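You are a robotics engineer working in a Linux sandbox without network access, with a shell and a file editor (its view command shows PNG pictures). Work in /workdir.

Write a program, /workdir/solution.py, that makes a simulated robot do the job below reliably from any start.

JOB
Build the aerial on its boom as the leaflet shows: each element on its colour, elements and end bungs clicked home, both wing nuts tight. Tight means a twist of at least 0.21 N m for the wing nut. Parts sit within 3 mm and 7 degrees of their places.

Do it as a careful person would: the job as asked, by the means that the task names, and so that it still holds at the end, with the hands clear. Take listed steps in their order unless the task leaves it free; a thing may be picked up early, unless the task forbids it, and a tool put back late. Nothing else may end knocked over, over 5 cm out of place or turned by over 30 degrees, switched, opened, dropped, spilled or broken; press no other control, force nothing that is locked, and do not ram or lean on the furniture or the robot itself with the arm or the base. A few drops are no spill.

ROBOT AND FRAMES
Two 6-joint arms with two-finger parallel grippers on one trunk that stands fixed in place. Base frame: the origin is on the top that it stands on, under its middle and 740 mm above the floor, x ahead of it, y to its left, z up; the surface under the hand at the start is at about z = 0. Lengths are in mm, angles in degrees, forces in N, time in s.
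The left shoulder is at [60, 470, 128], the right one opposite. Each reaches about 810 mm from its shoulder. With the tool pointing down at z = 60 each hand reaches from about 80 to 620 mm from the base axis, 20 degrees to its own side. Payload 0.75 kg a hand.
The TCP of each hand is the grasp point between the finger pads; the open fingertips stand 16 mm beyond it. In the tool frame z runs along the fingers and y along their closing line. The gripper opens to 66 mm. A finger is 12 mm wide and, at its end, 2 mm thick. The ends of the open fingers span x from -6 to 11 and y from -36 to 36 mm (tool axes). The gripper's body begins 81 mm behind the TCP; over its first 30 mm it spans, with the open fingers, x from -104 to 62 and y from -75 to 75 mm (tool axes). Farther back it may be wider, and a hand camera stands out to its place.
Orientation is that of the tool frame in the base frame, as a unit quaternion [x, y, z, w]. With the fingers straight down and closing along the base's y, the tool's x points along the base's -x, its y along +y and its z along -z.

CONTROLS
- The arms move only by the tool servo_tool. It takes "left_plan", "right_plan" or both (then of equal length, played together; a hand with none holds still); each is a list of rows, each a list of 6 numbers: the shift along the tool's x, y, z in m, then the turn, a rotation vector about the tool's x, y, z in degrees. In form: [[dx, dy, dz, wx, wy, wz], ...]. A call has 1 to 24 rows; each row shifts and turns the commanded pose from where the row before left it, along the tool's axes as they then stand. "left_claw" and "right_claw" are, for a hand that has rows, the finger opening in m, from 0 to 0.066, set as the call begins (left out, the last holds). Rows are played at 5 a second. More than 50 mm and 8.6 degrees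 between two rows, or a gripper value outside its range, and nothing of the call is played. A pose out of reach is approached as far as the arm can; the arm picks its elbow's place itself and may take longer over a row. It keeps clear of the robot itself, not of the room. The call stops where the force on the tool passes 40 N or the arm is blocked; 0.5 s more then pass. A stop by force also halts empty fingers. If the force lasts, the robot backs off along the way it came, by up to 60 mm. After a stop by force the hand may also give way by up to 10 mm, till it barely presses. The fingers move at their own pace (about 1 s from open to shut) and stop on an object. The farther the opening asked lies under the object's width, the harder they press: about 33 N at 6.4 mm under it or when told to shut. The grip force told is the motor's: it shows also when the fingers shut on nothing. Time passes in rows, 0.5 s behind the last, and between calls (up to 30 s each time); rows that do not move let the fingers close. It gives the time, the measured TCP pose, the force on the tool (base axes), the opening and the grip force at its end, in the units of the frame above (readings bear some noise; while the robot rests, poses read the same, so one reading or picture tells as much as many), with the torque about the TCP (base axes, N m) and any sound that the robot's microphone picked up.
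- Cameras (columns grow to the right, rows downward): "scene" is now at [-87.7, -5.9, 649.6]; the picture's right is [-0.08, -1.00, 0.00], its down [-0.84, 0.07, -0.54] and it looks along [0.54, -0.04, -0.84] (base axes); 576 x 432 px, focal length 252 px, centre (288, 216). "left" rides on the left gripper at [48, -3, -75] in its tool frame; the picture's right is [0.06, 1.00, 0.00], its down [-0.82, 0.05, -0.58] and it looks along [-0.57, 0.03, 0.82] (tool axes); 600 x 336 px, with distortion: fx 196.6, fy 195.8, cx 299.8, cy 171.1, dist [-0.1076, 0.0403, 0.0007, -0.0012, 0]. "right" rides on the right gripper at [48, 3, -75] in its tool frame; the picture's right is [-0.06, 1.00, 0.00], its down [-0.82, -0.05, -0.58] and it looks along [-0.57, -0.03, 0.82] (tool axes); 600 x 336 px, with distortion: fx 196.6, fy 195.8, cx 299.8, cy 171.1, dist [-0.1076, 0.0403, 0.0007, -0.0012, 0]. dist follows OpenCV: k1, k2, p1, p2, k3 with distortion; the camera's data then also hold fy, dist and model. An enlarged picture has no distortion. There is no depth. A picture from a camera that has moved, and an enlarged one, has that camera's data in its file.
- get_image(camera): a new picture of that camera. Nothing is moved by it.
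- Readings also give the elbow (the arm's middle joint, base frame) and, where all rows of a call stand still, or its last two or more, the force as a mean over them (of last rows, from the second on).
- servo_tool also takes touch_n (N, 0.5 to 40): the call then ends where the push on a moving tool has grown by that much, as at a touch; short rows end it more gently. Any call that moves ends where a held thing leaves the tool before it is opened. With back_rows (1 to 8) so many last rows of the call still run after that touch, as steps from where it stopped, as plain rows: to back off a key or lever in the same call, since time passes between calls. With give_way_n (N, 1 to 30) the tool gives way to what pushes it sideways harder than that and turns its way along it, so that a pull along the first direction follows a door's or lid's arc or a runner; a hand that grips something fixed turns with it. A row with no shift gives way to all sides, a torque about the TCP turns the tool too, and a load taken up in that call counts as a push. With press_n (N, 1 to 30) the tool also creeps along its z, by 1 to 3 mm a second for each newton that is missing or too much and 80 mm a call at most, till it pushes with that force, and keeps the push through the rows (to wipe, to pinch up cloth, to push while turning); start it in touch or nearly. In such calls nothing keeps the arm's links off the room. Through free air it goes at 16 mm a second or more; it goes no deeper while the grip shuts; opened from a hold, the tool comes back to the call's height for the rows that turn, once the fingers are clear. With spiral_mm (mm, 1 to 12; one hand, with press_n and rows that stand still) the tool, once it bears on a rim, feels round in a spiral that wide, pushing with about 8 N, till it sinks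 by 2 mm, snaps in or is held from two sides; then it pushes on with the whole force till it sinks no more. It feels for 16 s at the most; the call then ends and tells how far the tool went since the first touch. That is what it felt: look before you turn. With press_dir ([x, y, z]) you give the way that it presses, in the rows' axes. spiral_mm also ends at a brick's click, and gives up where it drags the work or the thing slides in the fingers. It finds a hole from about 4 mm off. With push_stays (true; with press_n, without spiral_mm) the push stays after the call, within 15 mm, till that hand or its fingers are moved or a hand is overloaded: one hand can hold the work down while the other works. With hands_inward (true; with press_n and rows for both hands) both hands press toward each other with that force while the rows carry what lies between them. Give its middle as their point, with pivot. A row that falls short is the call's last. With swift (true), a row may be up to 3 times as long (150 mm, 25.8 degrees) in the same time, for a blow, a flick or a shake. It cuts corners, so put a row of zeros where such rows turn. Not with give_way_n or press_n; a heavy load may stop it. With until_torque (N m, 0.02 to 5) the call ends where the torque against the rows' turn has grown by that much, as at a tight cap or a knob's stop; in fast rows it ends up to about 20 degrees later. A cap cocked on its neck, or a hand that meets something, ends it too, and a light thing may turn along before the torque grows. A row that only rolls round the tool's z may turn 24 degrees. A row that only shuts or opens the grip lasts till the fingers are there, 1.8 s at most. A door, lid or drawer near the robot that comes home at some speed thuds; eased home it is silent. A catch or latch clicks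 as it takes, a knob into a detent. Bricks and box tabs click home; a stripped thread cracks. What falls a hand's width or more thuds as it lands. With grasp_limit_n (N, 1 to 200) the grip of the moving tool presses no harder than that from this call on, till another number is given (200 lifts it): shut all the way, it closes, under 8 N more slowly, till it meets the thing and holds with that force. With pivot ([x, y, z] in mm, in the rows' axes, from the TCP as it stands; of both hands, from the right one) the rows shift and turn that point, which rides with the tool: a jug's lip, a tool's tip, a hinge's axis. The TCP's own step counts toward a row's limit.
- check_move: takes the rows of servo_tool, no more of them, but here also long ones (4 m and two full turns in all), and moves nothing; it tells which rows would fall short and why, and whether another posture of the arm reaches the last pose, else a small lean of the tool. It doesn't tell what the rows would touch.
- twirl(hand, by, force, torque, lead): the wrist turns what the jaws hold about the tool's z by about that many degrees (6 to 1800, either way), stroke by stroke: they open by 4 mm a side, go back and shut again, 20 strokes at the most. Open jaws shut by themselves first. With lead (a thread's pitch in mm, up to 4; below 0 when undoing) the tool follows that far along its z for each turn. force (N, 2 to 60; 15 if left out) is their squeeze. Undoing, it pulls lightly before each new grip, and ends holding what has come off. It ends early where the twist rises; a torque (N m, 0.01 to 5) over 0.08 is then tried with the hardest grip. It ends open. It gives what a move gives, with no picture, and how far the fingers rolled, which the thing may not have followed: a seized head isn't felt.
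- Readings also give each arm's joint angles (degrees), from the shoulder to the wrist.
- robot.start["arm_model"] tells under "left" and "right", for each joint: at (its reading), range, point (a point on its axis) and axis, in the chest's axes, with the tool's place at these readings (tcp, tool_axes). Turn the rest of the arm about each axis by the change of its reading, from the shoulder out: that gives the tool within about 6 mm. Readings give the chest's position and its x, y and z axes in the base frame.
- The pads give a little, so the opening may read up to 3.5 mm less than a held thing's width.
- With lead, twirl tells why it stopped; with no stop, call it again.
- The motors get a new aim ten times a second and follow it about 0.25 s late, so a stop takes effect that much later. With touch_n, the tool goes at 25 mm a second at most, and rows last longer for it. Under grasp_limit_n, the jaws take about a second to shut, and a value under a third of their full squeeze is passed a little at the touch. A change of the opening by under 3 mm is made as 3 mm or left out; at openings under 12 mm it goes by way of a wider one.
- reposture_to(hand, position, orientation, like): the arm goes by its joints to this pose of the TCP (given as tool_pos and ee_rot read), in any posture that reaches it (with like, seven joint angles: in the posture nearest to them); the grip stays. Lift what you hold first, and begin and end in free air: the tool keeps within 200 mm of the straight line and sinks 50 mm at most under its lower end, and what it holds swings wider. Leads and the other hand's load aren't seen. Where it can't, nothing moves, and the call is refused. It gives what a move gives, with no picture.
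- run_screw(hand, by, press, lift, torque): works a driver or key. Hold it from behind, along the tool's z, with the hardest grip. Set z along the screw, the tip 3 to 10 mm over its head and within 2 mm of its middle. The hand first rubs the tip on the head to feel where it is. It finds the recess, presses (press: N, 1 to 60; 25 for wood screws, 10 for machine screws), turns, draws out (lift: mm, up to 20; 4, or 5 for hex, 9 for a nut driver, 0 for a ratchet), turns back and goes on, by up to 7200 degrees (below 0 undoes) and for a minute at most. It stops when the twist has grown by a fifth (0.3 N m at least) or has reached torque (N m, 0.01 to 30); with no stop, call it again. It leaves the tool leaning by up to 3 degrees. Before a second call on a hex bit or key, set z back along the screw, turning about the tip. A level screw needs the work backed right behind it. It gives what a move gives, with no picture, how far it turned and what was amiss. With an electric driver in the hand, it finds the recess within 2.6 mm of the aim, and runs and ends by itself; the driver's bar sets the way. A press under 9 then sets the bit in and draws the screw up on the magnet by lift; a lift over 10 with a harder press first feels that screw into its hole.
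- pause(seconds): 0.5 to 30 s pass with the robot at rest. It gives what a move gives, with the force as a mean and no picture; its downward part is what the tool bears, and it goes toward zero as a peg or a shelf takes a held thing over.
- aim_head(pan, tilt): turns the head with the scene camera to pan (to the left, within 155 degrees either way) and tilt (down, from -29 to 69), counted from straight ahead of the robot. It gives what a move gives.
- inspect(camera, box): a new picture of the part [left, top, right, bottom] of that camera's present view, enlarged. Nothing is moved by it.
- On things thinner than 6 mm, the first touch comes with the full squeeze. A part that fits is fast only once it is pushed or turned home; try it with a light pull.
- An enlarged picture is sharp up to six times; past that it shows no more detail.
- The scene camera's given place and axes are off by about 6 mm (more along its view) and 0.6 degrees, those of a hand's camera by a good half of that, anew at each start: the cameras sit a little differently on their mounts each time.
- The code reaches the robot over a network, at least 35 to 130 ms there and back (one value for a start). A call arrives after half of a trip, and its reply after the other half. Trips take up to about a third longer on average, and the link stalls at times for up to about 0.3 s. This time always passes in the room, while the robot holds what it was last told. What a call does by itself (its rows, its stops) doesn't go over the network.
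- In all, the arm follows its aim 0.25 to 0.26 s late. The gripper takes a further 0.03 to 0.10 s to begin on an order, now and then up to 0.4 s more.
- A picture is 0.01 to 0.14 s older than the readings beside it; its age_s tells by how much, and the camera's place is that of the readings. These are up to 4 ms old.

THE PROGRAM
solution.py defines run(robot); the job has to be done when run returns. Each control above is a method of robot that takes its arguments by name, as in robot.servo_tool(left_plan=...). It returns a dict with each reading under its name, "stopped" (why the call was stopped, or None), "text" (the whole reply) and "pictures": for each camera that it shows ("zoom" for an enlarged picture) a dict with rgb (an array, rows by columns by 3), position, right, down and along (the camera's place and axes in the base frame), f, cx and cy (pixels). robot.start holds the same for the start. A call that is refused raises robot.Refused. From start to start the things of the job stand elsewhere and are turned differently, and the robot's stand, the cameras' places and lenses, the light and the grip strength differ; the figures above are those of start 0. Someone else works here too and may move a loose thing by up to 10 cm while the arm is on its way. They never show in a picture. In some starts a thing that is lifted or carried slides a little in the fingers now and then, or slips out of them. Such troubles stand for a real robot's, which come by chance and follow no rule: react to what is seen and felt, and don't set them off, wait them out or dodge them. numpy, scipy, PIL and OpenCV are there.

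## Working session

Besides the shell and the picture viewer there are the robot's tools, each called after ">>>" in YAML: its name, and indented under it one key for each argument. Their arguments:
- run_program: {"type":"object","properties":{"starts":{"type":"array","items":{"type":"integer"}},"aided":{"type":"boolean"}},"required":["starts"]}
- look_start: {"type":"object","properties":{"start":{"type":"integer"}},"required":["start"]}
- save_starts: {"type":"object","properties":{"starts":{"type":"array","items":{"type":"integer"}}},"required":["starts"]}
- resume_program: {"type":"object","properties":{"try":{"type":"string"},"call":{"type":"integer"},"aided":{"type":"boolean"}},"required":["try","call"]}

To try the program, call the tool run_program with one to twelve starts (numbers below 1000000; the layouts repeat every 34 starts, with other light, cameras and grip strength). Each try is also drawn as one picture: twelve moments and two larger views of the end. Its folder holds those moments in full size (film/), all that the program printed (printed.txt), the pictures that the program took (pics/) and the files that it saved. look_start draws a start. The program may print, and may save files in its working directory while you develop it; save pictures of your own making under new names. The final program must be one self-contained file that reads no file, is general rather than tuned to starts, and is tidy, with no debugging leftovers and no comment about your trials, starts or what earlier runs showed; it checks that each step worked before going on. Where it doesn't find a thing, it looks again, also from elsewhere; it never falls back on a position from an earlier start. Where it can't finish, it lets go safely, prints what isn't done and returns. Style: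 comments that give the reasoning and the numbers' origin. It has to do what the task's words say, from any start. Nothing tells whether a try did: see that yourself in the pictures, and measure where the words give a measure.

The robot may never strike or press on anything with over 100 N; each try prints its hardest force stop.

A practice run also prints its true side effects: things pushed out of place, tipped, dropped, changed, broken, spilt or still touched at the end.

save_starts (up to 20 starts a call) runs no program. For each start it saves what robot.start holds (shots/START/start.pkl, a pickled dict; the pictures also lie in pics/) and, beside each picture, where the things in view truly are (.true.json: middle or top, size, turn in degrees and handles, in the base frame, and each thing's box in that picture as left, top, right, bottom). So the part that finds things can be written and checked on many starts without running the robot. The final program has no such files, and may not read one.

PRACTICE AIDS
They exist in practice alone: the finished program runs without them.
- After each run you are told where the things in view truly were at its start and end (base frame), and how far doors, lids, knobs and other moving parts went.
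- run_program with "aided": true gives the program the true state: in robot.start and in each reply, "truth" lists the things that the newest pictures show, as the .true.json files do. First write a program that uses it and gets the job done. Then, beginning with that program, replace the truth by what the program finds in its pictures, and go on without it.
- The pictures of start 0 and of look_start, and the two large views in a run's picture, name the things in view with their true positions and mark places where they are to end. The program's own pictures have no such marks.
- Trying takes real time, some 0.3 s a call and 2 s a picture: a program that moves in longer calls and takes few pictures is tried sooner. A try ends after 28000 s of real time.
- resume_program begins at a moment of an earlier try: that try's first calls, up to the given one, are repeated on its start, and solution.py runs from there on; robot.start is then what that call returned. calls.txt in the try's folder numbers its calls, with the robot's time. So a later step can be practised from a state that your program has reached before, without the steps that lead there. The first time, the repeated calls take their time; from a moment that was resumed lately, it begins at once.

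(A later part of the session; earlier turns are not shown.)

```bash
cd /workdir; cat src/80_fit.py
```

```text
# ---------------------------------------------------------------------------------------------
# Fitting the parts to the boom, which lies loose in its cradle and slides along it at 1 N
# ---------------------------------------------------------------------------------------------

# Places tried for a hole that has 0.8 mm of play on its stud, in three rounds.
PECKS = [[0 * Z, *ring(0 * Z, UP, 1.2, 6)], [0 * Z, *ring(0 * Z, UP, 1.6, 8)],
         ring(0 * Z, UP, 2.6, 12)]
PUSHES = (4, 10, 15, 20, 24, 27, 30)        # N; push fits go home at 5 to about 25


class Fitter(Bench):

    def slide_boom(self, way):
        self.boom.pose = self.boom.pose @ shift(x=way)
        for part in self.parts:
            if part.seat is not None:
                part.pose = self.boom.pose @ part.seat

    def way_to_middle(self, most):
        """The shift, of `most` mm at most, toward the middle of the boom's play. The cradle's
        posts are in the way of the reflector's foot from -7 mm on, of the white element from 11."""
        slid = (inv(self.cradle.pose) @ self.boom.pose)[0, 3]
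        return np.clip(2 - slid, -most, most) * self.boom.pose[:3, 0]

    def aerial(self, parts):
        return joined([(self.boom.shape, np.eye(4))] + [(part.shape, part.seat) for part in parts])

    def see_boom(self, arm, point, reach=8, needed=True):
        """The boom's pose as this hand sees it round a point of it, true to 0.3 mm there.

        The mounted parts hide much of it, so they help to find it; but as some of them have
        play, the last fit is of the boom alone."""
        guess = self.boom.pose
        view = arm.picture_of(carry(guess, point + box(70 + 2 * reach, 50, (-20, 10))))
        near = [part for part in self.parts
                if part.seat is not None and abs(part.seat[0, 3] - point[0]) < 120]

        def fit_from(shape, start, deviations, reaches):
            lever = leverage(guess[:3, :3] @ (shape.middle - point))
            spread = lever @ local_spread(guess, deviations) @ lever.T
            return refine([view], shape, start, start, spread, reaches)

        self.hide_behind(view, arm, self.boom, *near)
        aerial = self.aerial(near)
        fit = best(fit_from(aerial, guess @ shift(x, y), (3, 3, 1, .5, .4, .5), (12, 6, 3))
                   for x in range(-reach, reach + 1, 2) for y in (-1.5, 1.5))
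        print('  aerial', round(fit.support, 2), carry(inv(guess) @ fit.pose, point) - point, gap(guess, fit.pose)[3:]) #DBG
        if fit.support < CHANCE:
            if needed:
                raise Trouble("the boom can't be made out")
            return guess
        view.blockers += [(part.shape, fit.pose @ part.seat, 0.5) for part in near]
        fit = fit_from(self.boom.shape, fit.pose, (.7, .7, .5, .3, .3, .3), (4, 3))
        debug_view(view, [(self.boom.shape, fit.pose)], 'boom %.2f' % fit.support); print('  boom', round(fit.support, 2), carry(inv(guess) @ fit.pose, point) - point, gap(guess, fit.pose)[3:]) #DBG
        if fit.support < CHANCE and not needed:
            return guess
        self.slide_boom((carry(inv(guess) @ fit.pose, point) - point)[0])
        return fit.pose

    def see_stud(self, arm, tip, rough):
        """The boom's pose as the tip of a stud alone gives it, true to 0.2 mm: the holes round it
        have play. Its height stays as calibrated, since that is what the camera tells worst."""
        stud = Shape([stud_solid(tip[0], tip[2])])
        guess = shift(*(carry(rough, tip) - carry(self.boom.pose, tip))[:2]) @ self.boom.pose
        view = arm.picture_of(carry(guess, tip + box(24, 24, (-10, 0))))
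        self.hide_behind(view, arm, self.boom)
        fit = locate([view], stud, [guess], 8, (2, 2, .01, .01, .01, .01), keep=3, restarts=0)
        debug_view(view, [(stud, fit.pose)], 'stud %.2f' % fit.support); print('  stud', round(fit.support, 2), gap(guess, fit.pose)[:3]) #DBG
        if fit.support < CHANCE:
            raise Trouble("the stud can't be made out")
        self.slide_boom((inv(self.boom.pose) @ fit.pose)[0, 3])
        return fit.pose

    def see_seated(self, arm, part, place):
        view = arm.picture_of(carry(place, box(80, 80, (-5, 25))))
        self.hide_behind(view, arm, part)
        fit = locate([view], part.shape, [place], 8, (3, 3, 3, 2, 2, 4))
        debug_view(view, [(part.shape, fit.pose)], 'seat %.2f' % fit.support); print('  seat', part.name, round(fit.support, 2), gap(place, fit.pose)) #DBG
        return fit

    def stations(self, part, seat, grip):
        """The tool's poses on the last of the way to a seat. A peg or stud is sighted from 32 mm
        to one side, where the part does not hide it and the camera looks nearly straight down.
        A bung leaves the boom's mouth in sight from as far back."""
        tool = self.boom.pose @ seat @ inv(grip)
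        if part.home.tip is None:
            inward = self.boom.pose[:3, :3] @ seat[:3, 2]
            return [shift(*-32 * inward) @ tool, tool]
        over = raised(tool, part.home.tip + 9 - seat[2, 3])
        return [shift(*tool[:3, :2] @ (-32, 8) * (1, 1, 0)) @ over, over, tool]

    def seat_for(self, arm, part, grip, things, spare=0):
        """The seat that this arm reaches most easily with this grip among `things`, or None.
        A plan keeps some mm and degrees to `spare`, as no part is gripped just as planned."""
        things = [thing for thing in things if thing not in (part, self.boom, self.cradle)]
        tall = Obstacles(things, above=62)      # the fingers work over all that is lower
        loose = Obstacles([thing for thing in things if thing.seat is None])
        width = abs(carry(grip, part.shape.solids[0])[:, 1]).max() * 2
        easiest, most = None, 1 + spare
        for seat in part.home.seats:
            tools = self.stations(part, seat, grip)
            ease = min(leeway(arm.joints_for(np.array(tools))).min(), 30)
            if ease > most and tools[0][2, 2] < -0.85 and all(
                    tall.arm_clear(arm, tool, width + 10, 2 + spare)
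                    and loose.clear(part.shape, tool @ grip, 4 + spare) for tool in tools):
                easiest, most = seat, ease
        if easiest is not None and part.home.tip is None:
            return easiest if self.bracing_hold(self.other(arm), easiest[0, 3], things) else None
        return easiest

    def sight(self, arm, seat):
        """Carries the held part over its peg or stud; gives the seat's pose in the base frame."""
        tip = np.array([seat[0, 3], 0, arm.held.home.tip])
        boom = self.see_boom(arm, tip, needed=not arm.held.on_stud)
        if arm.held.on_stud:
            boom = self.see_stud(arm, tip, boom)
        for under in self.on_top(tip[2]):
            # The bare boom bears out up to 0.4 of such a part's edges, the part itself over 0.55.
            if self.see_seated(arm, under, boom @ under.seat).support < 0.46:
                raise Trouble("the %s is no longer on its stud" % under.name)
        arm.move(raised(boom @ seat, tip[2] + 9 - seat[2, 3]) @ inv(arm.grip), 8.0)
        return boom @ seat

    def approach(self, arm):
        """Brings the held part to the first station of a seat, and gives that seat. If the part
        has swung in the fingers on the way, the seat and the station are chosen anew."""
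        part = arm.held
        for _ in range(3):
            seat = self.seat_for(arm, part, arm.grip, self.things.values())
            if seat is None:
                break
            station = self.stations(part, seat, arm.grip)[0]
            distance, angle = apart(arm.pose, station)
            if distance < 45 and angle < 25:
                arm.move(station, 8.0)
            else:
                self.travel(arm, station)
            if not self.check_grip(arm):
                break
            if apart(station, self.stations(part, seat, arm.grip)[0])[1] < 6:
                return seat
        raise Trouble("the %s can't be mounted as it is held" % part.name)

    @staticmethod
    def short_of(arm, place):
        """How far the held part still has to go down."""
        return (arm.pose @ arm.grip)[2, 3] - place[2, 3]

    def clip_on(self, arm, seat, _):
        """An element's legs meet the boom 9 mm over its seat and its peg 4 mm over it. If it
        stays that high, more force would only drive it up between the fingers."""
        if carry(seat @ inv(arm.grip), FINGERTIPS)[2] < BOOM_TOP + 1:
            raise Trouble("the %s sits too deep in the fingers" % arm.held.name)
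        place = self.sight(arm, seat)
        tool = place @ inv(arm.grip)
        arm.move(raised(tool, 12), 4.0)
        arm.settle(raised(tool, 12), 0.5, 1.2)
        arm.move(tool, 2.0)
        for force in PUSHES:
            high = self.short_of(arm, place) > (7 if force < 20 else 3.5)
            if arm.clicked or arm.reply["stopped"] or force > 4 and high:
                break
            arm.push(tool, -force * Z)
            print('  push', force, gap(tool, arm.pose), arm.force, arm.clicked) #DBG
        ease(arm)
        arm.relieve()
        return arm.clicked

    def peck(self, arm, place, entry, offsets):
        """Lowers the held part from just over its stud's tip, which it meets `entry` above its
        place, till it has gone 4 mm past that. Gives the place at which it did, or None."""
        for tried in (shift(*offset) @ place for offset in offsets):
            tool = tried @ inv(arm.grip)
            arm.move(raised(tool, entry + 3), 4.0)
            arm.settle(raised(tool, entry + 3), 0.45, 1.2)
            arm.move(raised(tool, entry - 7), 2.0)
            print('  peck', (tried - place)[:2, 3], gap(tool, arm.pose), 'past entry', round(entry - gap(tool, arm.pose)[2], 1), arm.force) #DBG
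            if self.short_of(arm, place) > entry - 4 and arm.force[2] < 10:
                arm.push(raised(tool, entry - 7), -3 * Z)       # only the joints may have stuck
                ease(arm)
                print('   push', gap(tool, arm.pose), arm.force) #DBG
            if self.short_of(arm, place) < entry - 4:
                return tried
            arm.relieve()
        return None

    def slip_on(self, arm, seat, attempt):
        """Lowers a part over a stud, and presses it down with 4 N."""
        entry = arm.held.home.tip - arm.held.home.roof - seat[2, 3]
        place = self.peck(arm, self.sight(arm, seat), entry, PECKS[attempt])
        grip = arm.grip
        if place is None or not self.check_grip(arm):
            return False
        # The hand also sinks where the part has only slid or tipped in the fingers.
        if apart(grip, arm.grip)[0] > 3 or grip[:3, 2] @ arm.grip[:3, 2] < np.cos(np.radians(10)):
            return False
        if arm.held.name == "reflector":        # it draws the boom along by the stud
            way = self.way_to_middle(20)
            arm.move(shift(*way) @ arm.pose, 2.0)
            self.slide_boom(way @ self.boom.pose[:3, 0])
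            place = shift(*way) @ place
            print('  centred', way, gap(place @ inv(grip), arm.pose), arm.force) #DBG
        # From here the stud guides the part, so the hand goes straight down from where it is.
        tool = place @ inv(grip)
        while self.short_of(arm, place) > 4 and arm.force[2] < 15:
            arm.move(raised(tool, max(0, self.short_of(arm, place) - 14)), 3.0)
            print('  down', gap(tool, arm.pose), arm.force) #DBG
        arm.relieve()
        arm.push(tool, -4 * Z)
        print('  push', gap(tool, arm.pose), arm.force) #DBG
        down = self.short_of(arm, place) < 3
        ease(arm)
        return down

    def boom_hold(self, arm, places, things, margin, height=33):
        """A hold on the boom from above, at one of these places along it, or None."""
        obstacles = Obstacles([thing for thing in things if thing not in (self.boom, self.cradle)])
        choice = [hold for x in places
                  for hold in holds((x, 0, height), Y, -Z, 15, leans=(15, -15))]
        for hold in sorted(choice, key=lambda hold: hold.use == "free"):
            tool = self.boom.pose @ hold.tool
            if leeway(arm.joints_for(tool)) > 8 and obstacles.can_take(arm, tool, hold, margin):
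                return hold
        return None

    def bracing_hold(self, arm, busy, things):
        """One that is well away from the other hand's work at x = `busy`."""
        places = -np.sign(busy) * np.array([120, 150, 95, 30, 0, 180, -30])
        return self.boom_hold(arm, places, things, 6)

    def hold_boom(self, arm, hold):
        self.travel(arm, self.boom.pose @ hold.tool @ shift(z=-30), opening=15 + PLAY)
        # A bare stretch of the boom tells nothing of its slide, so none is searched for.
        tool = self.see_boom(arm, carry(hold.tool, FINGERTIPS) + 12 * Z, 0) @ hold.tool
        arm.move(tool, 8.0)
        arm.settle(tool, 0.5, 1.5)
        arm.open_to(0)
        if not 10 < arm.opening < 18:
            raise Trouble("the %s hand missed the boom" % arm.side)

    def release_boom(self, arm, taken_at):
        self.slide_boom(gap(taken_at, arm.pose)[:3] @ self.boom.pose[:3, 0])
        arm.open_to(15 + PLAY)
        arm.draw_back(LOOK_BACK)

    def hand_for_boom(self, places, **options):
        """An arm, called on, and its hold at one of these places; None twice if there is none."""
        for margin, arm in itertools.product((6, 3), self.arms):
            hold = self.boom_hold(arm, places, self.things.values(), margin, **options)
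            if hold is not None:
                self.call_on(arm)
                return arm, hold
        return None, None

    def centre_boom(self):
        """Slides the boom back if it has come within 3 mm of either end of its play. It is taken
        midway between the parts, which may be on by now."""
        if np.linalg.norm(self.way_to_middle(40)) < 6:
            return
        arm, hold = self.hand_for_boom((117, 70, 23, 164, -28, -110, -150))
        if hold is not None:
            self.hold_boom(arm, hold)
            taken_at = arm.pose
            arm.move(shift(*self.way_to_middle(40)) @ taken_at, 2.0)
            print('  centred', self.way_to_middle(40), gap(taken_at, arm.pose), arm.force) #DBG
            self.release_boom(arm, taken_at)
            self.park(arm)

    def right_boom(self, pose):
        """Puts back a boom that lies like this, with one end on a post of its cradle. Just over the
        posts the fingers close round that end, without gripping it, and sway till it drops."""
        lying = inv(self.boom.pose) @ pose
        end = max((225, -225), key=lambda x: abs(carry(lying, (x, 0, BOOM_AXIS))[1]))
        self.slide_boom(lying[0, 3])
        arm, hold = self.hand_for_boom([end], height=BOOM_TOP + 2)
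        if hold is not None:
            tool = self.boom.pose @ hold.tool
            self.travel(arm, tool @ shift(z=-35), opening=60)
            arm.move(tool, 8.0)
            arm.settle(tool, 1.0, 1.2)
            arm.open_to(18)
            for sway in (3, -3, 0):
                arm.move(tool @ shift(y=sway), 1.0)
                print('  righting', end, sway, arm.opening, gap(tool, arm.pose), arm.force) #DBG
            arm.open_to(40)
            arm.move(tool @ shift(z=-35), 8.0)
            self.park(arm)

    def plug_in(self, arm, seat, _):
        """The helper holds the boom against the push. Steps of 3 mm keep the joints moving one
        way, which steers the spigot to 0.6 mm. It is 10 mm long and rubs for the last 9."""
        helper, inward = self.other(arm), self.boom.pose[:3, :3] @ seat[:3, 2]
        end = np.array([np.sign(seat[0, 3]) * BOOM_END, 0, BOOM_AXIS])
        hold = self.bracing_hold(helper, end[0], [thing for thing in self.things.values()
                                                  if thing is not arm.held])
        if hold is None:
            raise Trouble("the %s hand can't get at the boom" % helper.side)
        self.hold_boom(helper, hold)
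        arm.note(helper.reply)
        for reach, backs in ((12, (25, 22, 19)), (0, (16, 13, 10.5, 8))):
            tool = self.see_boom(arm, end, reach) @ seat @ inv(arm.grip)
            for back in backs:
                arm.move(shift(*-back * inward) @ tool, 4.0)
                print('  in', back, gap(shift(*-back * inward) @ tool, arm.pose)[:3], arm.force) #DBG
        helper.note(arm.reply)
        brace = helper.pose
        for force in range(4, 32, 3):
            back = gap(arm.pose, tool)[:3] @ inward
            short = back + gap(brace, helper.pose)[:3] @ inward
            # From 28 N on the grips slip, so a spigot that bears on the rim is given up before.
            on_rim = short > 7.5 and -arm.force @ inward > 21
            if arm.clicked or arm.reply["stopped"] or on_rim or short < -3:
                break
            strain({arm: arm.aim_for(shift(*-back * inward) @ tool, force * inward),
                    helper: helper.aim_for(brace, -force * inward - 2 * Z)})
            print('  push', force, gap(tool, arm.pose), gap(brace, helper.pose), arm.force, helper.force, arm.clicked) #DBG
        ease(arm, helper)
        arm.relieve()
        if not arm.clicked:
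            arm.move(shift(*-20 * inward) @ arm.pose, 4.0)
        helper.note(arm.reply)
        self.release_boom(helper, brace)
        arm.note(helper.reply)
        return arm.clicked

    def mount(self, arm):
        part = arm.held
        fitting = (self.slip_on if part.on_stud else
                   self.plug_in if part.home.tip is None else self.clip_on)
        arm.clicked = False
        for attempt in range(len(PECKS)):
            seat = self.approach(arm)
            if fitting(arm, seat, attempt):
                self.let_go(arm, 30)
                return self.check_seat(arm, part, seat)
            self.lift_off(arm)
        raise Trouble("the %s does not go home" % part.name)

    def lift_off(self, arm):
        """Draws the held part straight up off any peg or stud."""
        arm.relieve()
        part, pose = arm.held, inv(self.boom.pose) @ arm.pose @ arm.grip
        if part.home.tip is not None and abs(pose[1, 3]) < 30 and pose[2, 3] < part.home.tip + 5:
            arm.move(raised(arm.pose, part.home.tip + 10 - pose[2, 3]), 4.0)

    def check_seat(self, arm, part, seat):
        """Sees the part and the boom from the same place, so that the arm's errors drop out.

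        What has clicked is home, and a wing nut sits askew till it is turned. Any other part is
        either round its stud or, to be beside it, 15 mm away at least. Depth is what the camera
        tells worst, and no part can sit too low, so only a part that sits high is off."""
        part.seat = seat
        self.slide_boom(0)
        point = np.array([np.clip(seat[0, 3], -BOOM_END, BOOM_END), 0, BOOM_TOP])
        for _ in range(2):
            place = self.see_boom(arm, point, 4, needed=False) @ seat
            if arm.clicked or "nut" in part.name:
                return
            fit = self.see_seated(arm, part, place)
            miss = gap(place, fit.pose)
            if (fit.support > SEEN and np.hypot(*miss[:2]) < 7 and -8 < miss[2] < 3
                    and np.linalg.norm(miss[3:]) < 7):
                return
            arm.draw_back(30)
        part.lose()
        if fit.support > SEEN:
            self.take_back(arm, part, fit.pose)
        raise Trouble("the %s is not in its place" % part.name)

    def take_back(self, arm, part, pose):
        """Takes a part again, in the grip that has just let it go."""
        tool = pose @ inv(arm.grip)
        arm.move(tool, 6.0)
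        arm.settle(tool, 0.8, 1.0)
        arm.open_to(0)
        arm.held, part.pose = part, pose
```

```bash
cd /workdir; cat src/85_nuts.py; cat src/00_head.py
```

```text
# ---------------------------------------------------------------------------------------------
# Wing nuts: the fingertips, one each side of the boss, push the wings round like a fork
# ---------------------------------------------------------------------------------------------

FORK = 19.0             # the opening: 2.7 mm clear of the boss on each side
STROKE = 160.0          # the wrist rolls from this far one way to as far the other
CLEAR = 27.0            # drawn back this far, the fingertips pass 11 mm over the wings
# The twist grows by 0.006 N m a degree once the nut is down. A reading holds 0.03 N m of the
# wrist's friction and 0.04 of noise, so nearly twice the 0.21 that is asked leaves no doubt.
SNUG, TIGHT = 0.12, 0.40


class Fork:
    """A hand that rolls about the axis of its last joint, round a nut on its stud. The other
    joints stay at rest meanwhile, so their friction holds the hand in place.

    Beside the reflector's upright there is no room for that unless the hand leans away."""

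    def __init__(self, arm, nut, lean):
        self.arm, self.nut, self.axis = arm, nut, turn(*lean) @ DOWN
        # The lowest corner of a fingertip, 13.6 mm out, stays 2.5 mm over the nut's foot.
        self.depth = 11 - 2.5 - 13.6 * np.sin(np.radians(np.linalg.norm(lean))) - FINGERTIPS[2]
        self.axis = self.axis @ turn(z=-arm.joints_for(self.pose(0))[5])

    def pose(self, roll, back=0.0):
        """`roll` is the wrist's angle. The hand's axis crosses the nut's at the wings' middle."""
        return (shift(*carry(self.nut.pose, 11 * Z)) @ self.axis @ turn(z=roll)
                @ shift(z=self.depth - back) @ nudge(np.eye(4), self.arm.errors[12:]))

    def fits(self, obstacles):
        return all(obstacles.arm_clear(self.arm, self.pose(roll, back), FORK + 5, 2)
                   for roll in np.linspace(-STROKE, STROKE, 17) for back in (0, CLEAR))

    def entry(self):
        """The first roll at which the fingers come down midway between the wings, 40 degrees
        before they meet them."""
        wings = (inv(self.pose(0)) @ self.nut.pose)[:2, 0]
        return (np.degrees(np.arctan2(wings[1], wings[0])) + STROKE) % 180 - STROKE

    def roll_to(self, end, step, **options):
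        """Gives why it was stopped, if it was."""
        angle = end - self.arm.joints[5]
        count = int(abs(angle) / step) + 1
        stopped = self.arm.play([STILL[:5] + [float(angle / count)]] * count + [STILL], **options)
        if stopped and "force" in stopped:
            raise Trouble(stopped)
        return stopped or ""

    def come_down(self, tool, inward):
        """The shift `inward` is made last, when the fingers are round the boss."""
        arm, over = self.arm, tool @ shift(z=-18)
        self.roll_to(arm.joints_for(tool)[5], 23.0, opening=FORK)
        arm.move(over, 6.0)
        arm.settle(over, 1.0, 3.0)
        arm.move(tool @ shift(z=-3), 6.0)
        arm.move(shift(*inward) @ tool, 6.0)
        arm.settle(shift(*inward) @ tool, 1.0, 1.0)

    def spin(self, inward):
        """One stroke with the fingers apart; True if the nut has come down."""
        self.come_down(self.pose(self.entry()), inward)
        return "torque" in self.roll_to(STROKE, 8.0, until_torque=SNUG)

    def twist(self):
        """About the tool's z it is the last joint's own torque, free of the others' friction."""
        readings = [self.arm.robot.pause(seconds=0.5)[self.arm.side + "_torque"] for _ in range(3)]
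        return abs(self.arm.read[:3, 2] @ np.mean(readings, 0))

    def squeeze(self, inward):
        """One stroke with the fingers shut on the boss, since apart they ride up over the wings
        at 0.3 N m. Gives the twist that was reached, or None if the grip failed.

        The hand now turns about the nut's own axis. Left to itself it would wander enough to lift
        the boom out of its cradle, so it bears down till 4 N of that show in the readings. About
        1 N of it stays till the fingers are open."""
        def turned(angle):
            return axis @ turn(z=-angle) @ inv(axis) @ halfway

        arm, axis, twist, weight = self.arm, shift(*carry(self.nut.pose, 5 * Z)), None, 4
        halfway = self.pose(self.entry() + 50, -1.5) @ shift(-FINGERTIPS[0])
        self.come_down(turned(-30), 0 * Z)
        arm.open_to(0)
        print('   squeezed', arm.opening, gap(turned(-30), arm.pose), arm.force) #DBG
        for angle in (-30, -20, *range(-12, 49, 6)):
            if arm.reply["stopped"] or not 10.5 < arm.opening < 15:     # the boss is 13.6 mm thick
                twist = None
                break
            arm.push(shift(*inward) @ turned(angle), -weight * Z)
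            twist, weight = self.twist(), np.clip(weight + (4 - arm.force[2]) / 3, 3, 14)
            print('   twist', angle, round(twist, 2), arm.opening, arm.force, gap(shift(*inward) @ turned(angle), arm.pose), round(weight, 1)) #DBG
            if twist > TIGHT:
                break
        arm.push(arm.pose, (3 - weight) * Z)
        arm.open_to(FORK + 4)
        ease(arm)
        return twist

    def withdraw(self):
        """Comes off the wings first, lest they lift the boom by their friction, and makes sure of
        its height, lest a finger undo the nut as the wrist rolls back."""
        arm = self.arm
        self.roll_to(arm.joints[5] - 20, 10.0)
        clear = self.pose(arm.joints[5], CLEAR)
        arm.move(clear, 8.0)
        arm.settle(clear, 3.0, 2.5)


class Screwer(Fitter):

    def fork_for(self, nut):
        """The most upright fork that has room, by the nearer arm if it can."""
        nut.pose = self.boom.pose @ nut.seat
        obstacles = self.obstacles(nut, self.boom, above=nut.pose[2, 3] + 4)
        arms = sorted(self.arms, key=lambda arm: apart(arm.shoulder, nut.pose)[0])
        for lean, arm, bearing in itertools.product((0, 12, 16, 20, 25), arms, (0, 30, -30, 180)):
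            about = (self.boom.pose @ turn(z=bearing))[:3, 1]
            fork = Fork(arm, nut, -lean * about)
            if np.isfinite(fork.axis).all() and fork.fits(obstacles):
                print('  fork', arm.side, lean, bearing) #DBG
                return fork
        raise Trouble("no hand has room to turn the %s" % nut.name)

    def see_nut(self, arm, nut):
        """A nut on its stud shows how its wings stand, and where the boom has slid to. It runs
        down from 6 to 12 mm under the tip. The boom can roll 9 degrees in its cradle."""
        for _ in range(2):
            place = shift(nut.seat[0, 3], 0, nut.home.tip - 9 - BOOM_AXIS)
            view = arm.picture_of(carry(nut.pose, box(56, 56, (-5, 25))))
            self.hide_behind(view, arm, nut, self.boom)
            fits = []
            for roll in (0, 9, -9):
                guesses = [self.boom.pose @ shift(z=BOOM_AXIS) @ turn(x=roll) @ place @ turn(z=yaw)
                           for yaw in range(0, 180, 12)]
                fits.append(locate([view], nut.shape, guesses, 8, (3, 3, 2, 1, 1, 8), keep=6))
                if fits[-1].support > 0.6:
                    break
            fit = best(fits)
            debug_view(view, [(nut.shape, fit.pose)], 'nut %.2f' % fit.support); print('  nut', np.array([f.support for f in fits]), carry(inv(self.boom.pose), fit.pose[:3, 3]), 'yaw %.0f' % np.degrees(np.arctan2(fit.pose[1, 0], fit.pose[0, 0])), fit.pose[:2, 2]) #DBG
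            if fit.support > SEEN:
                self.slide_boom((inv(self.boom.pose) @ fit.pose)[0, 3] - nut.seat[0, 3])
                nut.pose = fit.pose
                return
            arm.draw_back(20)
        nut.lose()
        raise Trouble("the %s is not on its stud" % nut.name)

    def tighten(self, nut):
        """Half a turn a stroke; a nut has about six turns to go. Each stroke also draws the loose
        boom toward the middle of its play, or it would wander off. If the boom is left rolled
        over against the posts, up to two more squeezes right it."""
        fork = self.fork_for(nut)
        arm, snug, tight = fork.arm, False, 0
        self.call_on(arm)
        self.travel(arm, fork.pose(0, 45), opening=FORK + 4)
        arm.move(fork.pose(0, CLEAR), 8.0)
        for _ in range(28):
            self.see_nut(arm, nut)
            seen = inv(self.boom.pose) @ nut.pose
            if tight > 2 or tight and abs(seen[1, 2]) < np.sin(np.radians(4)):
                return
            inward = (self.way_to_middle(7.5) / 5
                      - np.clip(carry(seen, 8 * Z)[1], -6, 6) * self.boom.pose[:3, 1])
            if snug:
                twist = fork.squeeze(inward)
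                if twist is not None:
                    snug, tight = twist > SNUG, tight + (twist > TIGHT)
            else:
                snug = fork.spin(inward)
                print('  stroke', arm.joints[5].round(), snug, inward, gap(shift(*inward) @ fork.pose(arm.joints[5]), arm.pose)) #DBG
            fork.withdraw()
        if not tight:
            raise Trouble("the %s does not come tight" % nut.name)
"""Builds the aerial on its boom, in the leaflet's order: two end bungs, five elements, the dipole,
the brass block, the rain cover, the reflector, and two wing nuts.

The scene camera finds the boom and the parts by their colours and edges. Each arm is calibrated
against the boom with its own camera. Before every move the table is surveyed again, as loose things
may have been moved. A part is turned over, handed on or put aside by way of the table till a hand
can mount it; that hand sights the peg, stud or boom end at close range.

Every step is checked: bungs and elements by their click, parts on a stud by how far they sink and
by a picture, wing nuts by their twist. A step that goes wrong raises Trouble, whereupon the hands
are cleared and the next move is planned from what is then seen.

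Lengths are in mm, angles in degrees, forces in N and torques in N m.
"""

import collections
import copy
import functools
import itertools

import cv2
import numpy as np
from scipy.spatial import ConvexHull, cKDTree
from scipy.spatial.transform import Rotation
```

```bash
cd /workdir; cat src/90_job.py
```

```text
# ---------------------------------------------------------------------------------------------
# The job: look, choose the next move, make it, and look again
# ---------------------------------------------------------------------------------------------

HEAD_AIMS = ((-8, 58), (15, 52), (-30, 52))     # the first takes in all that the arms reach
ELBOW_ROOM = Kind(Shape([(rod((0, 0, 0), (0, 0, 30), 60), "")]), spacing=8.0)


class Builder(Screwer):

    # --- finding things ---

    def find_bench(self):
        for arm in self.arms:
            self.park(arm)
        leaflet = self.things["leaflet"]
        for aim in HEAD_AIMS:
            self.head.aim(*aim)
            views = [self.head.picture_of(patch) for patch in PATCHES]
            self.boom.pose = self.cradle.pose = find_boom(self.head, views, self.stand)
            leaflet.pose = find_leaflet(self.head, leaflet)
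            if self.boom.pose is not None and leaflet.pose is not None:
                break
        else:
            raise Trouble("the boom and the leaflet are not to be found")
        self.seek(self.head, views)
        for arm in self.arms:
            self.calibrate(arm)
        self.calibrated = True
        if self.missing():
            self.look_round()

    def missing(self):
        return [part for part in self.parts if part.pose is None]

    def seek(self, camera, views):
        search(camera, views, self.missing(), self.things.values())

    def behind_others(self, view, *but):
        view = copy.copy(view)
        view.blockers = [(ROBOT_FEET, np.eye(4), 0.0)] + [
            (thing.shape, thing.pose, 2.0) for thing in self.things.values()
            if thing not in but and thing.pose is not None]
        return view

    def check_boom(self, may_right=True):
        """A mishap can slide the boom farther than a hand looks for it, or lift one of its ends on
        to a post, 12 mm up and 14 to the side. Where it lies, over 0.5 of its edges are borne out.
        For a small slide the hands' own measure is the better one."""
        mounted = [part for part in self.parts if part.seat is not None]
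        view = self.head.picture_of(carry(self.boom.pose, box(560, 130, (0, 90))))
        view, aerial = self.behind_others(view, self.boom, *mounted), self.aerial(mounted)
        spread = local_spread(self.boom.pose, (2, .7, .7, .1, .1, .1))
        fit = best(refine([view], aerial, guess, guess, spread, (3, 2))
                   for guess in (self.boom.pose @ shift(x) for x in range(-30, 31, 3)))
        way = (inv(self.boom.pose) @ fit.pose)[0, 3]
        debug_view(view, [(aerial, fit.pose)], 'slide %.2f' % fit.support); print('  slide', round(fit.support, 2), gap(self.boom.pose, fit.pose), round((inv(self.cradle.pose) @ self.boom.pose)[0, 3], 1)) #DBG
        if fit.support < 0.5 and may_right:
            guesses = [self.boom.pose @ shift(end, 0, BOOM_AXIS) @ turn(y=np.degrees(6 / end))
                       @ turn(z=1.8 * side) @ turn(x=roll) @ shift(-end, 0, -BOOM_AXIS)
                       for end in (216, -216) for side in SIDES for roll in (0, 9, -9)]
            lifted = locate([view], aerial, guesses, 20, (4, 3, 3, 3, .5, .5), keep=6, restarts=0)
            debug_view(view, [(aerial, lifted.pose)], 'lifted %.2f' % lifted.support); print('  lifted', round(lifted.support, 2), carry(inv(self.boom.pose) @ lifted.pose, np.array([(-216, 0, 37.5), (216, 0, 37.5)])).round(1).tolist(), gap(self.boom.pose, lifted.pose)[3:]) #DBG
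            if lifted.support > max(SEEN, fit.support + 0.1):
                self.right_boom(lifted.pose)
                return self.check_boom(may_right=False)
        if fit.support > SEEN and abs(way) > 3:
            self.slide_boom(way)

    def support_on_stud(self, part):
        """How well the scene camera bears out that a part is on its stud."""
        place = self.boom.pose @ part.home.seats[0]
        around = box(*zip(part.shape.low - 15, part.shape.high + 15))
        view = self.head.picture_of(carry(place, around))
        fit = locate([self.behind_others(view, part)], part.shape, [place], 6, (3, 3, 3, 1, 1, 2))
        debug_view(view, [(part.shape, fit.pose)], 'on stud %.2f' % fit.support); print('  on stud', part.name, round(fit.support, 2), gap(place, fit.pose)) #DBG
        return fit.support

    def is_gone(self, part, views):
        """A part on the table is known by its colour, one on a stud by its edges."""
        if part.seat is not None:
            return part in self.on_top(part.home.tip) and self.support_on_stud(part) < CHANCE
        share = painted_share([self.behind_others(view, part) for view in views], part, part.pose)
        return share is not None and share < 0.3

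    def survey(self):
        """Anything loose may have been moved meanwhile: what is gone is searched for."""
        for arm in self.arms:
            self.park(arm)
        self.check_boom()
        views = [self.head.picture_of(patch) for patch in PATCHES]
        for view in views:
            view.masks = paint_masks(view)
        lost = set(self.missing())
        for part in self.parts:
            if part in lost:                    # a hand may have failed to see it on its stud
                seat = part.home.seats[0]
                if (part.on_stud and "nut" not in part.name and part is self.undone()[0]
                        and part.last_seen is not None and part.last_seen[2] > BOOM_AXIS
                        and self.support_on_stud(part) > 0.55):
                    part.pose, part.seat, part.fallen = self.boom.pose @ seat, seat, False
            elif self.is_gone(part, views):
                print('  gone', part.name) #DBG
                part.lose()
        self.seek(self.head, views)
        if set(self.missing()) - lost:
            self.look_round()

    def look_round(self):
        """The hands look where the scene camera can't: behind the boom and the robot's feet."""
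        behind = self.boom.pose[0, 3] - 10
        for x, y, yaw in ((behind, 110, 0), (260, 470, 180), (behind, 400, 0), (130, 130, 0)):
            for arm in self.arms[::-1]:
                tool = shift(x, y * arm.sign, 200) @ turn(z=yaw) @ DOWN
                tool = next((tool @ turn(z=roll) for roll in (0, 20, -20)
                             if leeway(arm.joints_for(tool @ turn(z=roll))) > 0), None)
                if not self.missing() or tool is None:
                    continue
                self.call_on(arm)
                path = self.way_to(arm, tool)
                if path is not None:
                    arm.run_path(path, opening=66)
                    view = arm.picture([110, 0, 490, 213])
                    self.hide_behind(view, arm, *self.things.values())
                    self.seek(arm, [view])

    def look_closely(self, part):
        """The scene camera may be wrong by some mm, or about the way a small part lies."""
        height = max(110, carry(part.pose, part.shape.corners)[:, 2].max() + 45)
        tools = [shift(*part.middle[:2], height) @ turn(z=yaw) @ DOWN @ turn(y=lean)
                 for lean in (0, 25) for yaw in range(0, 360, 45)]
        for arm, tool in sorted(itertools.product(self.arms, tools),
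                                key=lambda pair: -min(leeway(pair[0].joints_for(pair[1])), 10)):
            if self.way_to(arm, tool) is not None:
                self.call_on(arm)
                self.travel(arm, tool, opening=66)
                if not self.spot(arm, part, 18):
                    part.lose(mirage=True)
                return

    def find(self, part):
        """Looks again, then from elsewhere, and at last also where it seemed to be in vain."""
        self.survey()
        if part.pose is None:
            self.look_round()
        if part.pose is None:
            part.mirages = []
            self.survey()
        if part.pose is not None and part.fallen:
            self.look_closely(part)
        if part.pose is None:
            raise Trouble("the %s is not to be found" % part.name)

    # --- choosing a move ---

    def built(self, parts):
        """Stand-ins for these parts as they will be once they are mounted."""
        ghosts = [Thing(part.name, part.kind) for part in parts if part.seat is None]
        for ghost in ghosts:
            ghost.seat = self.things[ghost.name].home.seats[0]
            ghost.pose = self.boom.pose @ ghost.seat
        return ghosts

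    def trapped(self, part):
        """Whether the parts that come before this one would keep the hands from it."""
        ghosts = self.built(self.parts[:self.parts.index(part)])
        if Obstacles(ghosts).tree.query(part.middle)[0] > part.shape.radius + 120:
            return False
        fixed = [thing for thing in self.things.values()
                 if thing.seat is not None or not thing.home]
        route = Route(self.arms, part, Obstacles(fixed + ghosts), 6)
        return not any(route.liftable(*taking) for taking in route.takings(part.pose, 6))

    def move_of(self, part, making_way_for=None, without=()):
        """The next move of a part toward its seat, or aside if it is making way for another."""
        things = [thing for thing in self.things.values()
                  if thing is not part and thing not in without]
        later, among = None, things
        if making_way_for is not None:
            ghosts = self.built(self.parts[:self.parts.index(part)])
            among = [thing for thing in things if thing.seat is not None or not thing.home]
            later = Obstacles(things + ghosts + self.elbow_room(making_way_for))
        for margin in (5, 2, 0.5):
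            move = Route(self.arms, part, Obstacles(things), margin, later).next_move(
                self.boom.pose @ part.home.seats[0],
                lambda arm, grip: self.seat_for(arm, part, grip, among, spare=2) is not None)
            if move is not None:
                return move
        return None

    @staticmethod
    def elbow_room(part):
        """A stand-in for the space that a hand needs round a part."""
        room = Thing("room", ELBOW_ROOM)
        room.pose = shift(*part.middle[:2])
        return [room]

    def next_move(self, part, making_way_for=None, waiting=()):
        """Gives a part and its move: this part, or else the loose one that is in its way."""
        move = self.move_of(part, making_way_for)
        if move is not None:
            return part, move
        places = np.array([part.middle,
                           carry(self.boom.pose @ part.home.seats[0], part.shape.middle)])
        others = [other for other in self.parts if other.seat is None and other.pose is not None
                  and other is not part]
        room = {other: other.shape.distance(carry(inv(other.pose), places)).min()
                for other in others}
        others = sorted((other for other in others if room[other] < part.shape.radius + 150),
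                        key=room.get)
        for count, other in enumerate(others):
            if other not in waiting and self.move_of(part, making_way_for, others[:count + 1]):
                return self.next_move(other, part, (*waiting, part))
        raise Trouble("no hand can get at the %s" % part.name)

    def choose(self, part):
        """Parts that would be trapped are put aside first, while they can still be reached."""
        for other in self.parts[self.parts.index(part) + 1:]:
            if other.pose is not None and other.seat is None and self.trapped(other):
                try:
                    return self.next_move(other, other)
                except Trouble:
                    pass                    # there may be room for it when more is mounted
        try:
            return self.next_move(part)
        except Trouble:
            for other in self.parts:
                other.tries.clear()
            self.look_closely(part)
            raise

    # --- making it ---

    def recover(self):
        """Draws the hands back from whatever they were at, and puts down what they hold."""
        ease(*self.arms)
        for arm in self.arms:
            arm.note(self.robot.pause(seconds=0.5))
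            arm.relieve()
            if arm.held is not None and arm.empty:
                arm.held.pose = arm.pose @ arm.grip
                arm.held.lose()
                arm.held = None
            if arm.held is not None:
                self.lift_off(arm)
            elif arm.pose[2, 3] < 130:
                arm.open_to(arm.opening + 8)
                arm.draw_back(30)
        for arm in self.arms:
            part = arm.held
            if part is not None:
                self.check_grip(arm)
                part.pose = arm.pose @ arm.grip
                place = Route(self.arms, part, self.obstacles(), 2).place_for_held(arm)
                if place is None:
                    raise Trouble("there is no room to put the %s down" % part.name)
                self.put_down(arm, place)

    def undone(self):
        return [part for part in self.parts if not part.done]

    def advance(self, part):
        """Makes the next move toward fitting a part, unless an earlier one has come off."""
        if not self.calibrated:
            self.find_bench()
        if part.seat is None:
            self.find(part)
            if part is not self.undone()[0] or part.seat is not None:
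                return
            self.centre_boom()
            moved, move = self.choose(part)
            print('MOVE', self.robot.n, moved.name, move.arm.side, [h is move.hold for h in moved.kind.holds].index(True), move.hold.use, moved.middle.round(), 'mount' if move.put is None else move.put[:2, 3].round()) #DBG
            self.take(move, moved)
            if move.drag:
                return self.drag(move.arm, move.drag)
            self.lift(move.arm)
            if move.put is not None:
                return self.put_down(move.arm, move.put)
            self.mount(move.arm)
        if "nut" in part.name:
            self.tighten(part)
        part.done = True

    def build(self):
        """Each part may take 30 moves, and 9 of them may go wrong. A ValueError is a pose that
        has no solution."""
        moves, troubles, upset = collections.Counter(), collections.Counter(), False
        while self.undone():
            part = self.undone()[0]
            moves[part] += 1
            if moves[part] > 30 or troubles[part] > 9:
                raise Trouble("the %s can't be fitted" % part.name)
            if troubles[part] > DEBUG_TROUBLES: raise Trouble('debug limit') #DBG
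            try:
                if upset:
                    self.recover()
                upset = False
                save_state(self, self.robot) #DBG
                self.advance(part)
            except (Trouble, self.robot.Refused, ValueError) as trouble:
                print("Trying again:", trouble)
                if not isinstance(trouble, Trouble): __import__('traceback').print_exc(file=__import__('sys').stdout) #DBG
                troubles[part] += 1
                upset = True

    def finish(self):
        """Leaves the hands empty and clear."""
        for step in (self.recover, *(functools.partial(self.park, arm) for arm in self.arms)):
            try:
                step()
            except (Trouble, self.robot.Refused, ValueError) as trouble:
                print("While clearing away:", trouble)


def run(robot):
    robot = Spy(robot) #DBG
    builder = load_state(robot, RESUME) if RESUME else Builder(robot) #DBG
    #REAL builder = Builder(robot)
    try:
        builder.build()
    except Trouble as trouble:
        print("Stopped:", trouble)
    builder.finish()
    save_state(builder, robot) #DBG
    left = [part.name for part in builder.undone()]
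    print("Not done: " + ", ".join(left) if left else "The aerial is built.")
```

```bash
cd /workdir; cat src/50_arm.py
```

```text
# ---------------------------------------------------------------------------------------------
# An arm: its kinematics, its camera, and moves that allow for the friction in its joints
# ---------------------------------------------------------------------------------------------

# Links from robot.start["arm_model"]; the upper arm is cranked by 59.55 mm at the elbow.
UPPER_ARM, FOREARM, WRIST_TO_TCP = np.array([59.55, 0, 300]), 300.0, 199.7
# Its joint ranges, less a few degrees for corrections. The elbow stays 10 degrees from straight
# and the wrist's pitch 15 degrees from its singularity.
JOINT_LOW = np.array([-170, -99, 21, -170, 15, -171])
JOINT_HIGH = np.array([170, 66, 170, 170, 121, 171])
# A joint trails its aim by about this much before it moves, in degrees. It is set a little under
# what was measured: too little only costs another step, too much would make the joint hunt.
DEAD_BAND = np.array([0.1, 0.7, 0.25, 0.1, 0.13, 0.12])
# N m for each degree that a joint is held back from its aim, from pressing on the table.
STIFFNESS = np.radians([150, 270, 320, 40, 120, 10])
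STILL = [0.0] * 6


def forward(joints):
    """The tool's pose in the shoulder's frame."""
    return (turn(z=joints[0]) @ turn(y=joints[1]) @ shift(*UPPER_ARM) @ turn(y=joints[2])
            @ shift(z=FOREARM) @ turn(z=joints[3]) @ turn(y=joints[4]) @ turn(z=joints[5])
            @ shift(z=WRIST_TO_TCP))


def backward(poses):
    """Joint angles, elbow up, for one such pose or an array of them; NaN out of reach."""
    x, y, z = np.moveaxis(poses[..., :3, 3] - WRIST_TO_TCP * poses[..., :3, 2], -1, 0)
    upper, crank = np.linalg.norm(UPPER_ARM), np.arctan2(UPPER_ARM[0], UPPER_ARM[2])
    cosine = (x * x + y * y + z * z - upper ** 2 - FOREARM ** 2) / (2 * upper * FOREARM)
    # A straight arm may read as up to 1.5 mm longer than it is.
    bend = np.arccos(np.where(abs(cosine) < 1.01, np.clip(cosine, -1, 1), np.nan))
    swing = np.arctan2(y, x)
    lean = (np.arctan2(np.hypot(x, y), z)
            - np.arctan2(FOREARM * np.sin(bend), upper + FOREARM * np.cos(bend)))
    # The tool's axes as the forearm sees them give the wrist's three angles.
    ahead, left, up = np.moveaxis(poses[..., :3, :3], -2, 0)
    c, s, cp, sp = (f(a)[..., None] for a in (swing, lean + bend) for f in (np.cos, np.sin))
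    ahead, left = c * ahead + s * left, c * left - s * ahead
    ahead, up = cp * ahead - sp * up, sp * ahead + cp * up
    return np.degrees(np.stack([swing, lean - crank, bend + crank,
                                np.arctan2(left[..., 2], ahead[..., 2]),
                                np.arccos(np.clip(up[..., 2], -1, 1)),
                                np.arctan2(up[..., 1], -up[..., 0])], -1))


def leeway(joints):
    """Degrees left to the nearest joint limit; negative for a pose that can't be taken."""
    return np.nan_to_num(np.minimum(joints - JOINT_LOW, JOINT_HIGH - joints).min(-1), nan=-99.0)


def row_between(start, end):
    step = gap(np.eye(4), inv(start) @ end)
    return [float(v) for v in np.r_[step[:3] / 1000, step[3:]]]


class Trouble(Exception):
    """A step did not go as planned."""


class Arm:
    """`pose` is where the tool truly is: the readings, corrected by 18 calibrated `errors`
    (the joints' zeros, the shoulder's frame and the tool's frame)."""

    def __init__(self, robot, side):
        self.robot, self.side = robot, side
        self.sign = 1 if side == "left" else -1
        self.shoulder = shift(60, 470 * self.sign, 128.1)
        self.errors = np.zeros(18)
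        self.held = None                            # the part in the fingers
        self.grip = None                            # its pose in the tool's frame
        self.width = 0.0                            # and the opening at which it was taken
        self.aim = None                             # the joints' aims, while the arm pushes
        self.clicked = False                        # set when something is heard to snap home
        # The camera's place is reported for its nominal mount. Unlike the tool's position it
        # carries no bias, which is how that bias is found.
        self.bias = np.zeros(3)
        self.note(robot.start)
        self.lens = robot.start["pictures"][side]
        camera = View(self.lens).frame
        self.nominal = inv(self.read) @ camera
        self.nominal[:3, 3] = 48.0, -2.9 * self.sign, -74.7
        self.bias = (self.read @ self.nominal - camera)[:3, 3]
        self.mount = self.nominal
        self.note(robot.start)

    def note(self, reply):
        self.reply = reply
        self.read = shift(*reply[self.side + "_tool_pos"] - self.bias)
        self.read[:3, :3] = Rotation.from_quat(reply[self.side + "_ee_rot"]).as_matrix()
        self.joints = backward(inv(self.shoulder) @ self.read)
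        self.opening = reply[self.side + "_gripper_width"]
        self.force = np.array(reply.get(self.side + "_mean force",
                                        reply[self.side + "_wrist_force"]))
        self.clicked |= any(word in (reply.get("heard") or "") for word in ("snap", "click"))
        return reply

    def pose_at(self, joints, errors=None):
        errors = self.errors if errors is None else errors
        return (nudge(self.shoulder, errors[6:12]) @ forward(joints + errors[:6])
                @ nudge(np.eye(4), errors[12:]))

    def joints_for(self, poses):
        return backward(inv(nudge(self.shoulder, self.errors[6:12])) @ poses
                        @ inv(nudge(np.eye(4), self.errors[12:]))) - self.errors[:6]

    @property
    def pose(self):
        return self.pose_at(self.joints)

    @property
    def empty(self):
        """Whether the fingers have shut past the width at which they took a part."""
        return self.opening < max(1.5, self.width - 8)

    def play(self, rows, opening=None, **options):
        """Plays any number of rows; gives why it was stopped, or None."""
        if opening is not None:
            options[self.side + "_claw"] = float(np.clip(opening, 0, 66)) / 1000
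        for k in range(0, len(rows), 24):
            options[self.side + "_plan"] = rows[k:k + 24]
            reply = self.note(self.robot.servo_tool(**options))
            why = reply["stopped"] or next((key for key in reply if "out of reach" in key), None)
            if why:
                return why
        return None

    def follow(self, path, **options):
        """Runs through joint angles, each aim set ahead of its joint by the dead band.

        The last row takes that lead away again, or the arm would creep on while it rests."""
        joints, lead, aims = self.joints, np.zeros(6), [self.joints]
        for onward in path:
            lead = np.clip(lead + (onward - joints) / 0.15, -1, 1)
            joints = onward
            aims.append(joints + lead * DEAD_BAND)
        poses = [forward(aim) for aim in aims + [aims[-1], aims[-1], joints]]
        return self.play([row_between(a, b) for a, b in zip(poses, poses[1:])], **options)

    def line(self, start, goal, stride=24.0):
        """Joint angles along a straight line. With the leads a row stays under the 50 mm and
        8.6 degrees that are allowed."""
        step, (distance, angle) = gap(start, goal), apart(start, goal)
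        count = int(max(distance / stride, angle / 5)) + 1
        return [self.joints_for(nudge(start, step * (k + 1) / count)) for k in range(count)]

    @staticmethod
    def sweep(start, goal):
        """Joint angles that change evenly, which keeps the wrist within its range."""
        fine = [forward(joints) for joints in np.linspace(start, goal, 13)]
        steps = np.array([apart(a, b) for a, b in zip(fine, fine[1:])])
        return list(np.linspace(start, goal, int(12 * (steps / (26, 5.5)).max()) + 2)[1:])

    def run_path(self, path, **options):
        if leeway(np.array(path)).min() < min(-4, leeway(self.joints)):
            raise Trouble("out of reach")
        stopped = self.follow(path, **options)
        if stopped:
            raise Trouble(stopped)

    def rates(self, joints, point):
        """How a frame that rides on the tool moves for a degree of each joint, row by row."""
        pose = self.pose_at(joints) @ point
        return np.array([gap(pose, self.pose_at(joints + 0.01 * step) @ point)
                         for step in np.eye(6)]) / 0.01

    @property
    def focus(self):
        """What has to be in the right place: the held part, or else the fingertips."""
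        return shift(*FINGERTIPS) if self.held is None else self.grip

    def sparing(self, joints):
        """The change to these angles that leaves the shoulder's pitch as it is, if the elbow and
        the wrist can make up for it with under a degree of tilt. That joint sticks most, and far
        out its errors come to 5 mm of height."""
        rates, stay = self.rates(joints, self.focus), self.joints[1] - joints[1]
        weighed = rates * (1, 1, 1, 0.3, 0.3, 0.3)
        others = np.linalg.lstsq(np.delete(weighed, 1, 0).T, -stay * weighed[1], rcond=None)[0]
        change = np.insert(others, 1, stay)
        return change * (np.linalg.norm((change @ rates)[3:]) < 1 and abs(stay) < 1.5
                         and leeway(joints + change) > -3)

    def move(self, goal, stride=24.0, **options):
        path = np.array(self.line(self.pose, goal, stride))
        if np.isfinite(path).all() and path[-1, 2] < 110:       # with the elbow well open
            path += np.linspace(0, self.sparing(path[-1]), len(path) + 1)[1:]
        self.run_path(list(path), **options)

    def draw_back(self, distance):
        """Along the fingers, as far as the arm's reach and the robot's own body allow."""
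        path = self.line(self.pose, self.pose @ shift(z=-distance), 10.0)
        path = list(itertools.takewhile(lambda joints: leeway(joints) > -4, path))
        if path and self.follow(path) and self.reply["stopped"]:
            raise Trouble(self.reply["stopped"])

    def settle(self, goal, across=0.6, height=1.2, strict=True):
        """Each correction scatters by about 0.7 mm, so it is repeated till one lands close.

        Against something solid the corrections would only add up to a push; friction alone shows
        as up to 8 N."""
        for attempt in range(10):
            miss, slack = gap(self.pose @ self.focus, goal @ self.focus), 1 + attempt / 10
            if np.linalg.norm(self.force) > 13:
                self.relieve()
                break
            if (np.hypot(*miss[:2]) < across * slack and abs(miss[2]) < height * slack
                    and np.linalg.norm(miss[3:]) < across * slack + 0.8):
                return
            self.move(goal, 8.0)
        if strict and np.linalg.norm(miss[:3]) > 4 + height:
            raise Trouble("something is in the way of the %s hand" % self.side)

    def aim_for(self, goal, force):
        """The joints' aims that push toward `goal` with a force at the fingertips: each lies as
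        far ahead as its joint gives under its share. An aim that is merely moved on along the
        push would slew the soft arm sideways by half of that way."""
        joints = self.joints_for(goal)
        give = np.degrees(self.rates(joints, shift(*FINGERTIPS))[:, :3] / 1000) @ force / STIFFNESS
        return joints + give + np.clip(give, -DEAD_BAND, DEAD_BAND)

    def push(self, goal, force):
        return strain({self: self.aim_for(goal, force)})

    def relieve(self):
        """Takes the load off a blocked arm: each aim goes back by what its joint has given."""
        for _ in range(3):
            if np.linalg.norm(self.force) > 8:
                self.aim = self.aim_for(self.pose, -0.8 * self.force)
                strain({self: self.joints})
                self.aim = None

    def open_to(self, opening, **options):
        self.play([STILL] * 7, opening, **options)      # the fingers need up to 1.4 s

    def picture(self, box):
        """An enlarged picture, with its camera put where it truly is."""
        view = View(self.robot.inspect(camera=self.side, box=box)["pictures"]["zoom"])
        view.joints = backward(inv(self.shoulder) @ view.frame @ inv(self.nominal))
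        view.tool = self.pose_at(view.joints)
        view.frame = view.tool @ self.mount
        return view

    def picture_of(self, points):
        return self.picture(framing(self.lens, self.pose @ self.mount, points, 3 / 4))

    def calibrate_mount(self):
        """The fingers show where the camera sits: it may be 8 mm off, mostly along its view."""
        steps = []
        for opening in (40, 66):
            self.open_to(opening)
            view, fingers = self.picture([150, 84, 450, 252]), Shape(finger_solids(self.opening))
            view.frame = self.nominal
            guesses = [slide(view, fingers, shift(*depth * view.frame[:3, 2]), 8)[0][1]
                       for depth in (-5, 0, 5)]
            fit = best(refine([view], fingers, guess, np.eye(4), (4, 4, 4, .3, .3, .3),
                              (16, 8, 4, 3)) for guess in guesses)
            steps.append(gap(np.eye(4), fit.pose))
        self.mount = inv(nudge(np.eye(4), np.mean(steps, 0))) @ self.nominal


def strain(aims):
    """Moves the aims of one or both arms, in step, while they push. Gives the reply."""
    spans = {arm: (arm.joints if arm.aim is None else arm.aim, aim) for arm, aim in aims.items()}
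    count = 1 + int(max(max(np.array(apart(forward(start), forward(aim))) / (4, 2))
                        for start, aim in spans.values()))
    plans = {}
    for arm, span in spans.items():
        poses = [forward(joints) for joints in np.linspace(*span, min(count, 21) + 1)]
        plans[arm.side + "_plan"] = ([row_between(*pair) for pair in zip(poses, poses[1:])]
                                     + [STILL] * 3)
    reply = next(iter(aims)).robot.servo_tool(**plans)
    for arm, aim in aims.items():
        arm.note(reply)
        arm.aim = None if reply["stopped"] else aim     # a stop puts the aim where the arm is
    return reply


def ease(*arms):
    """Ends a push. An arm springs back a little as it is relieved, so its aim follows twice."""
    for _ in range(2):
        if any(arm.aim is not None for arm in arms):
            strain({arm: arm.joints for arm in arms})
    for arm in arms:
        arm.aim = None
```

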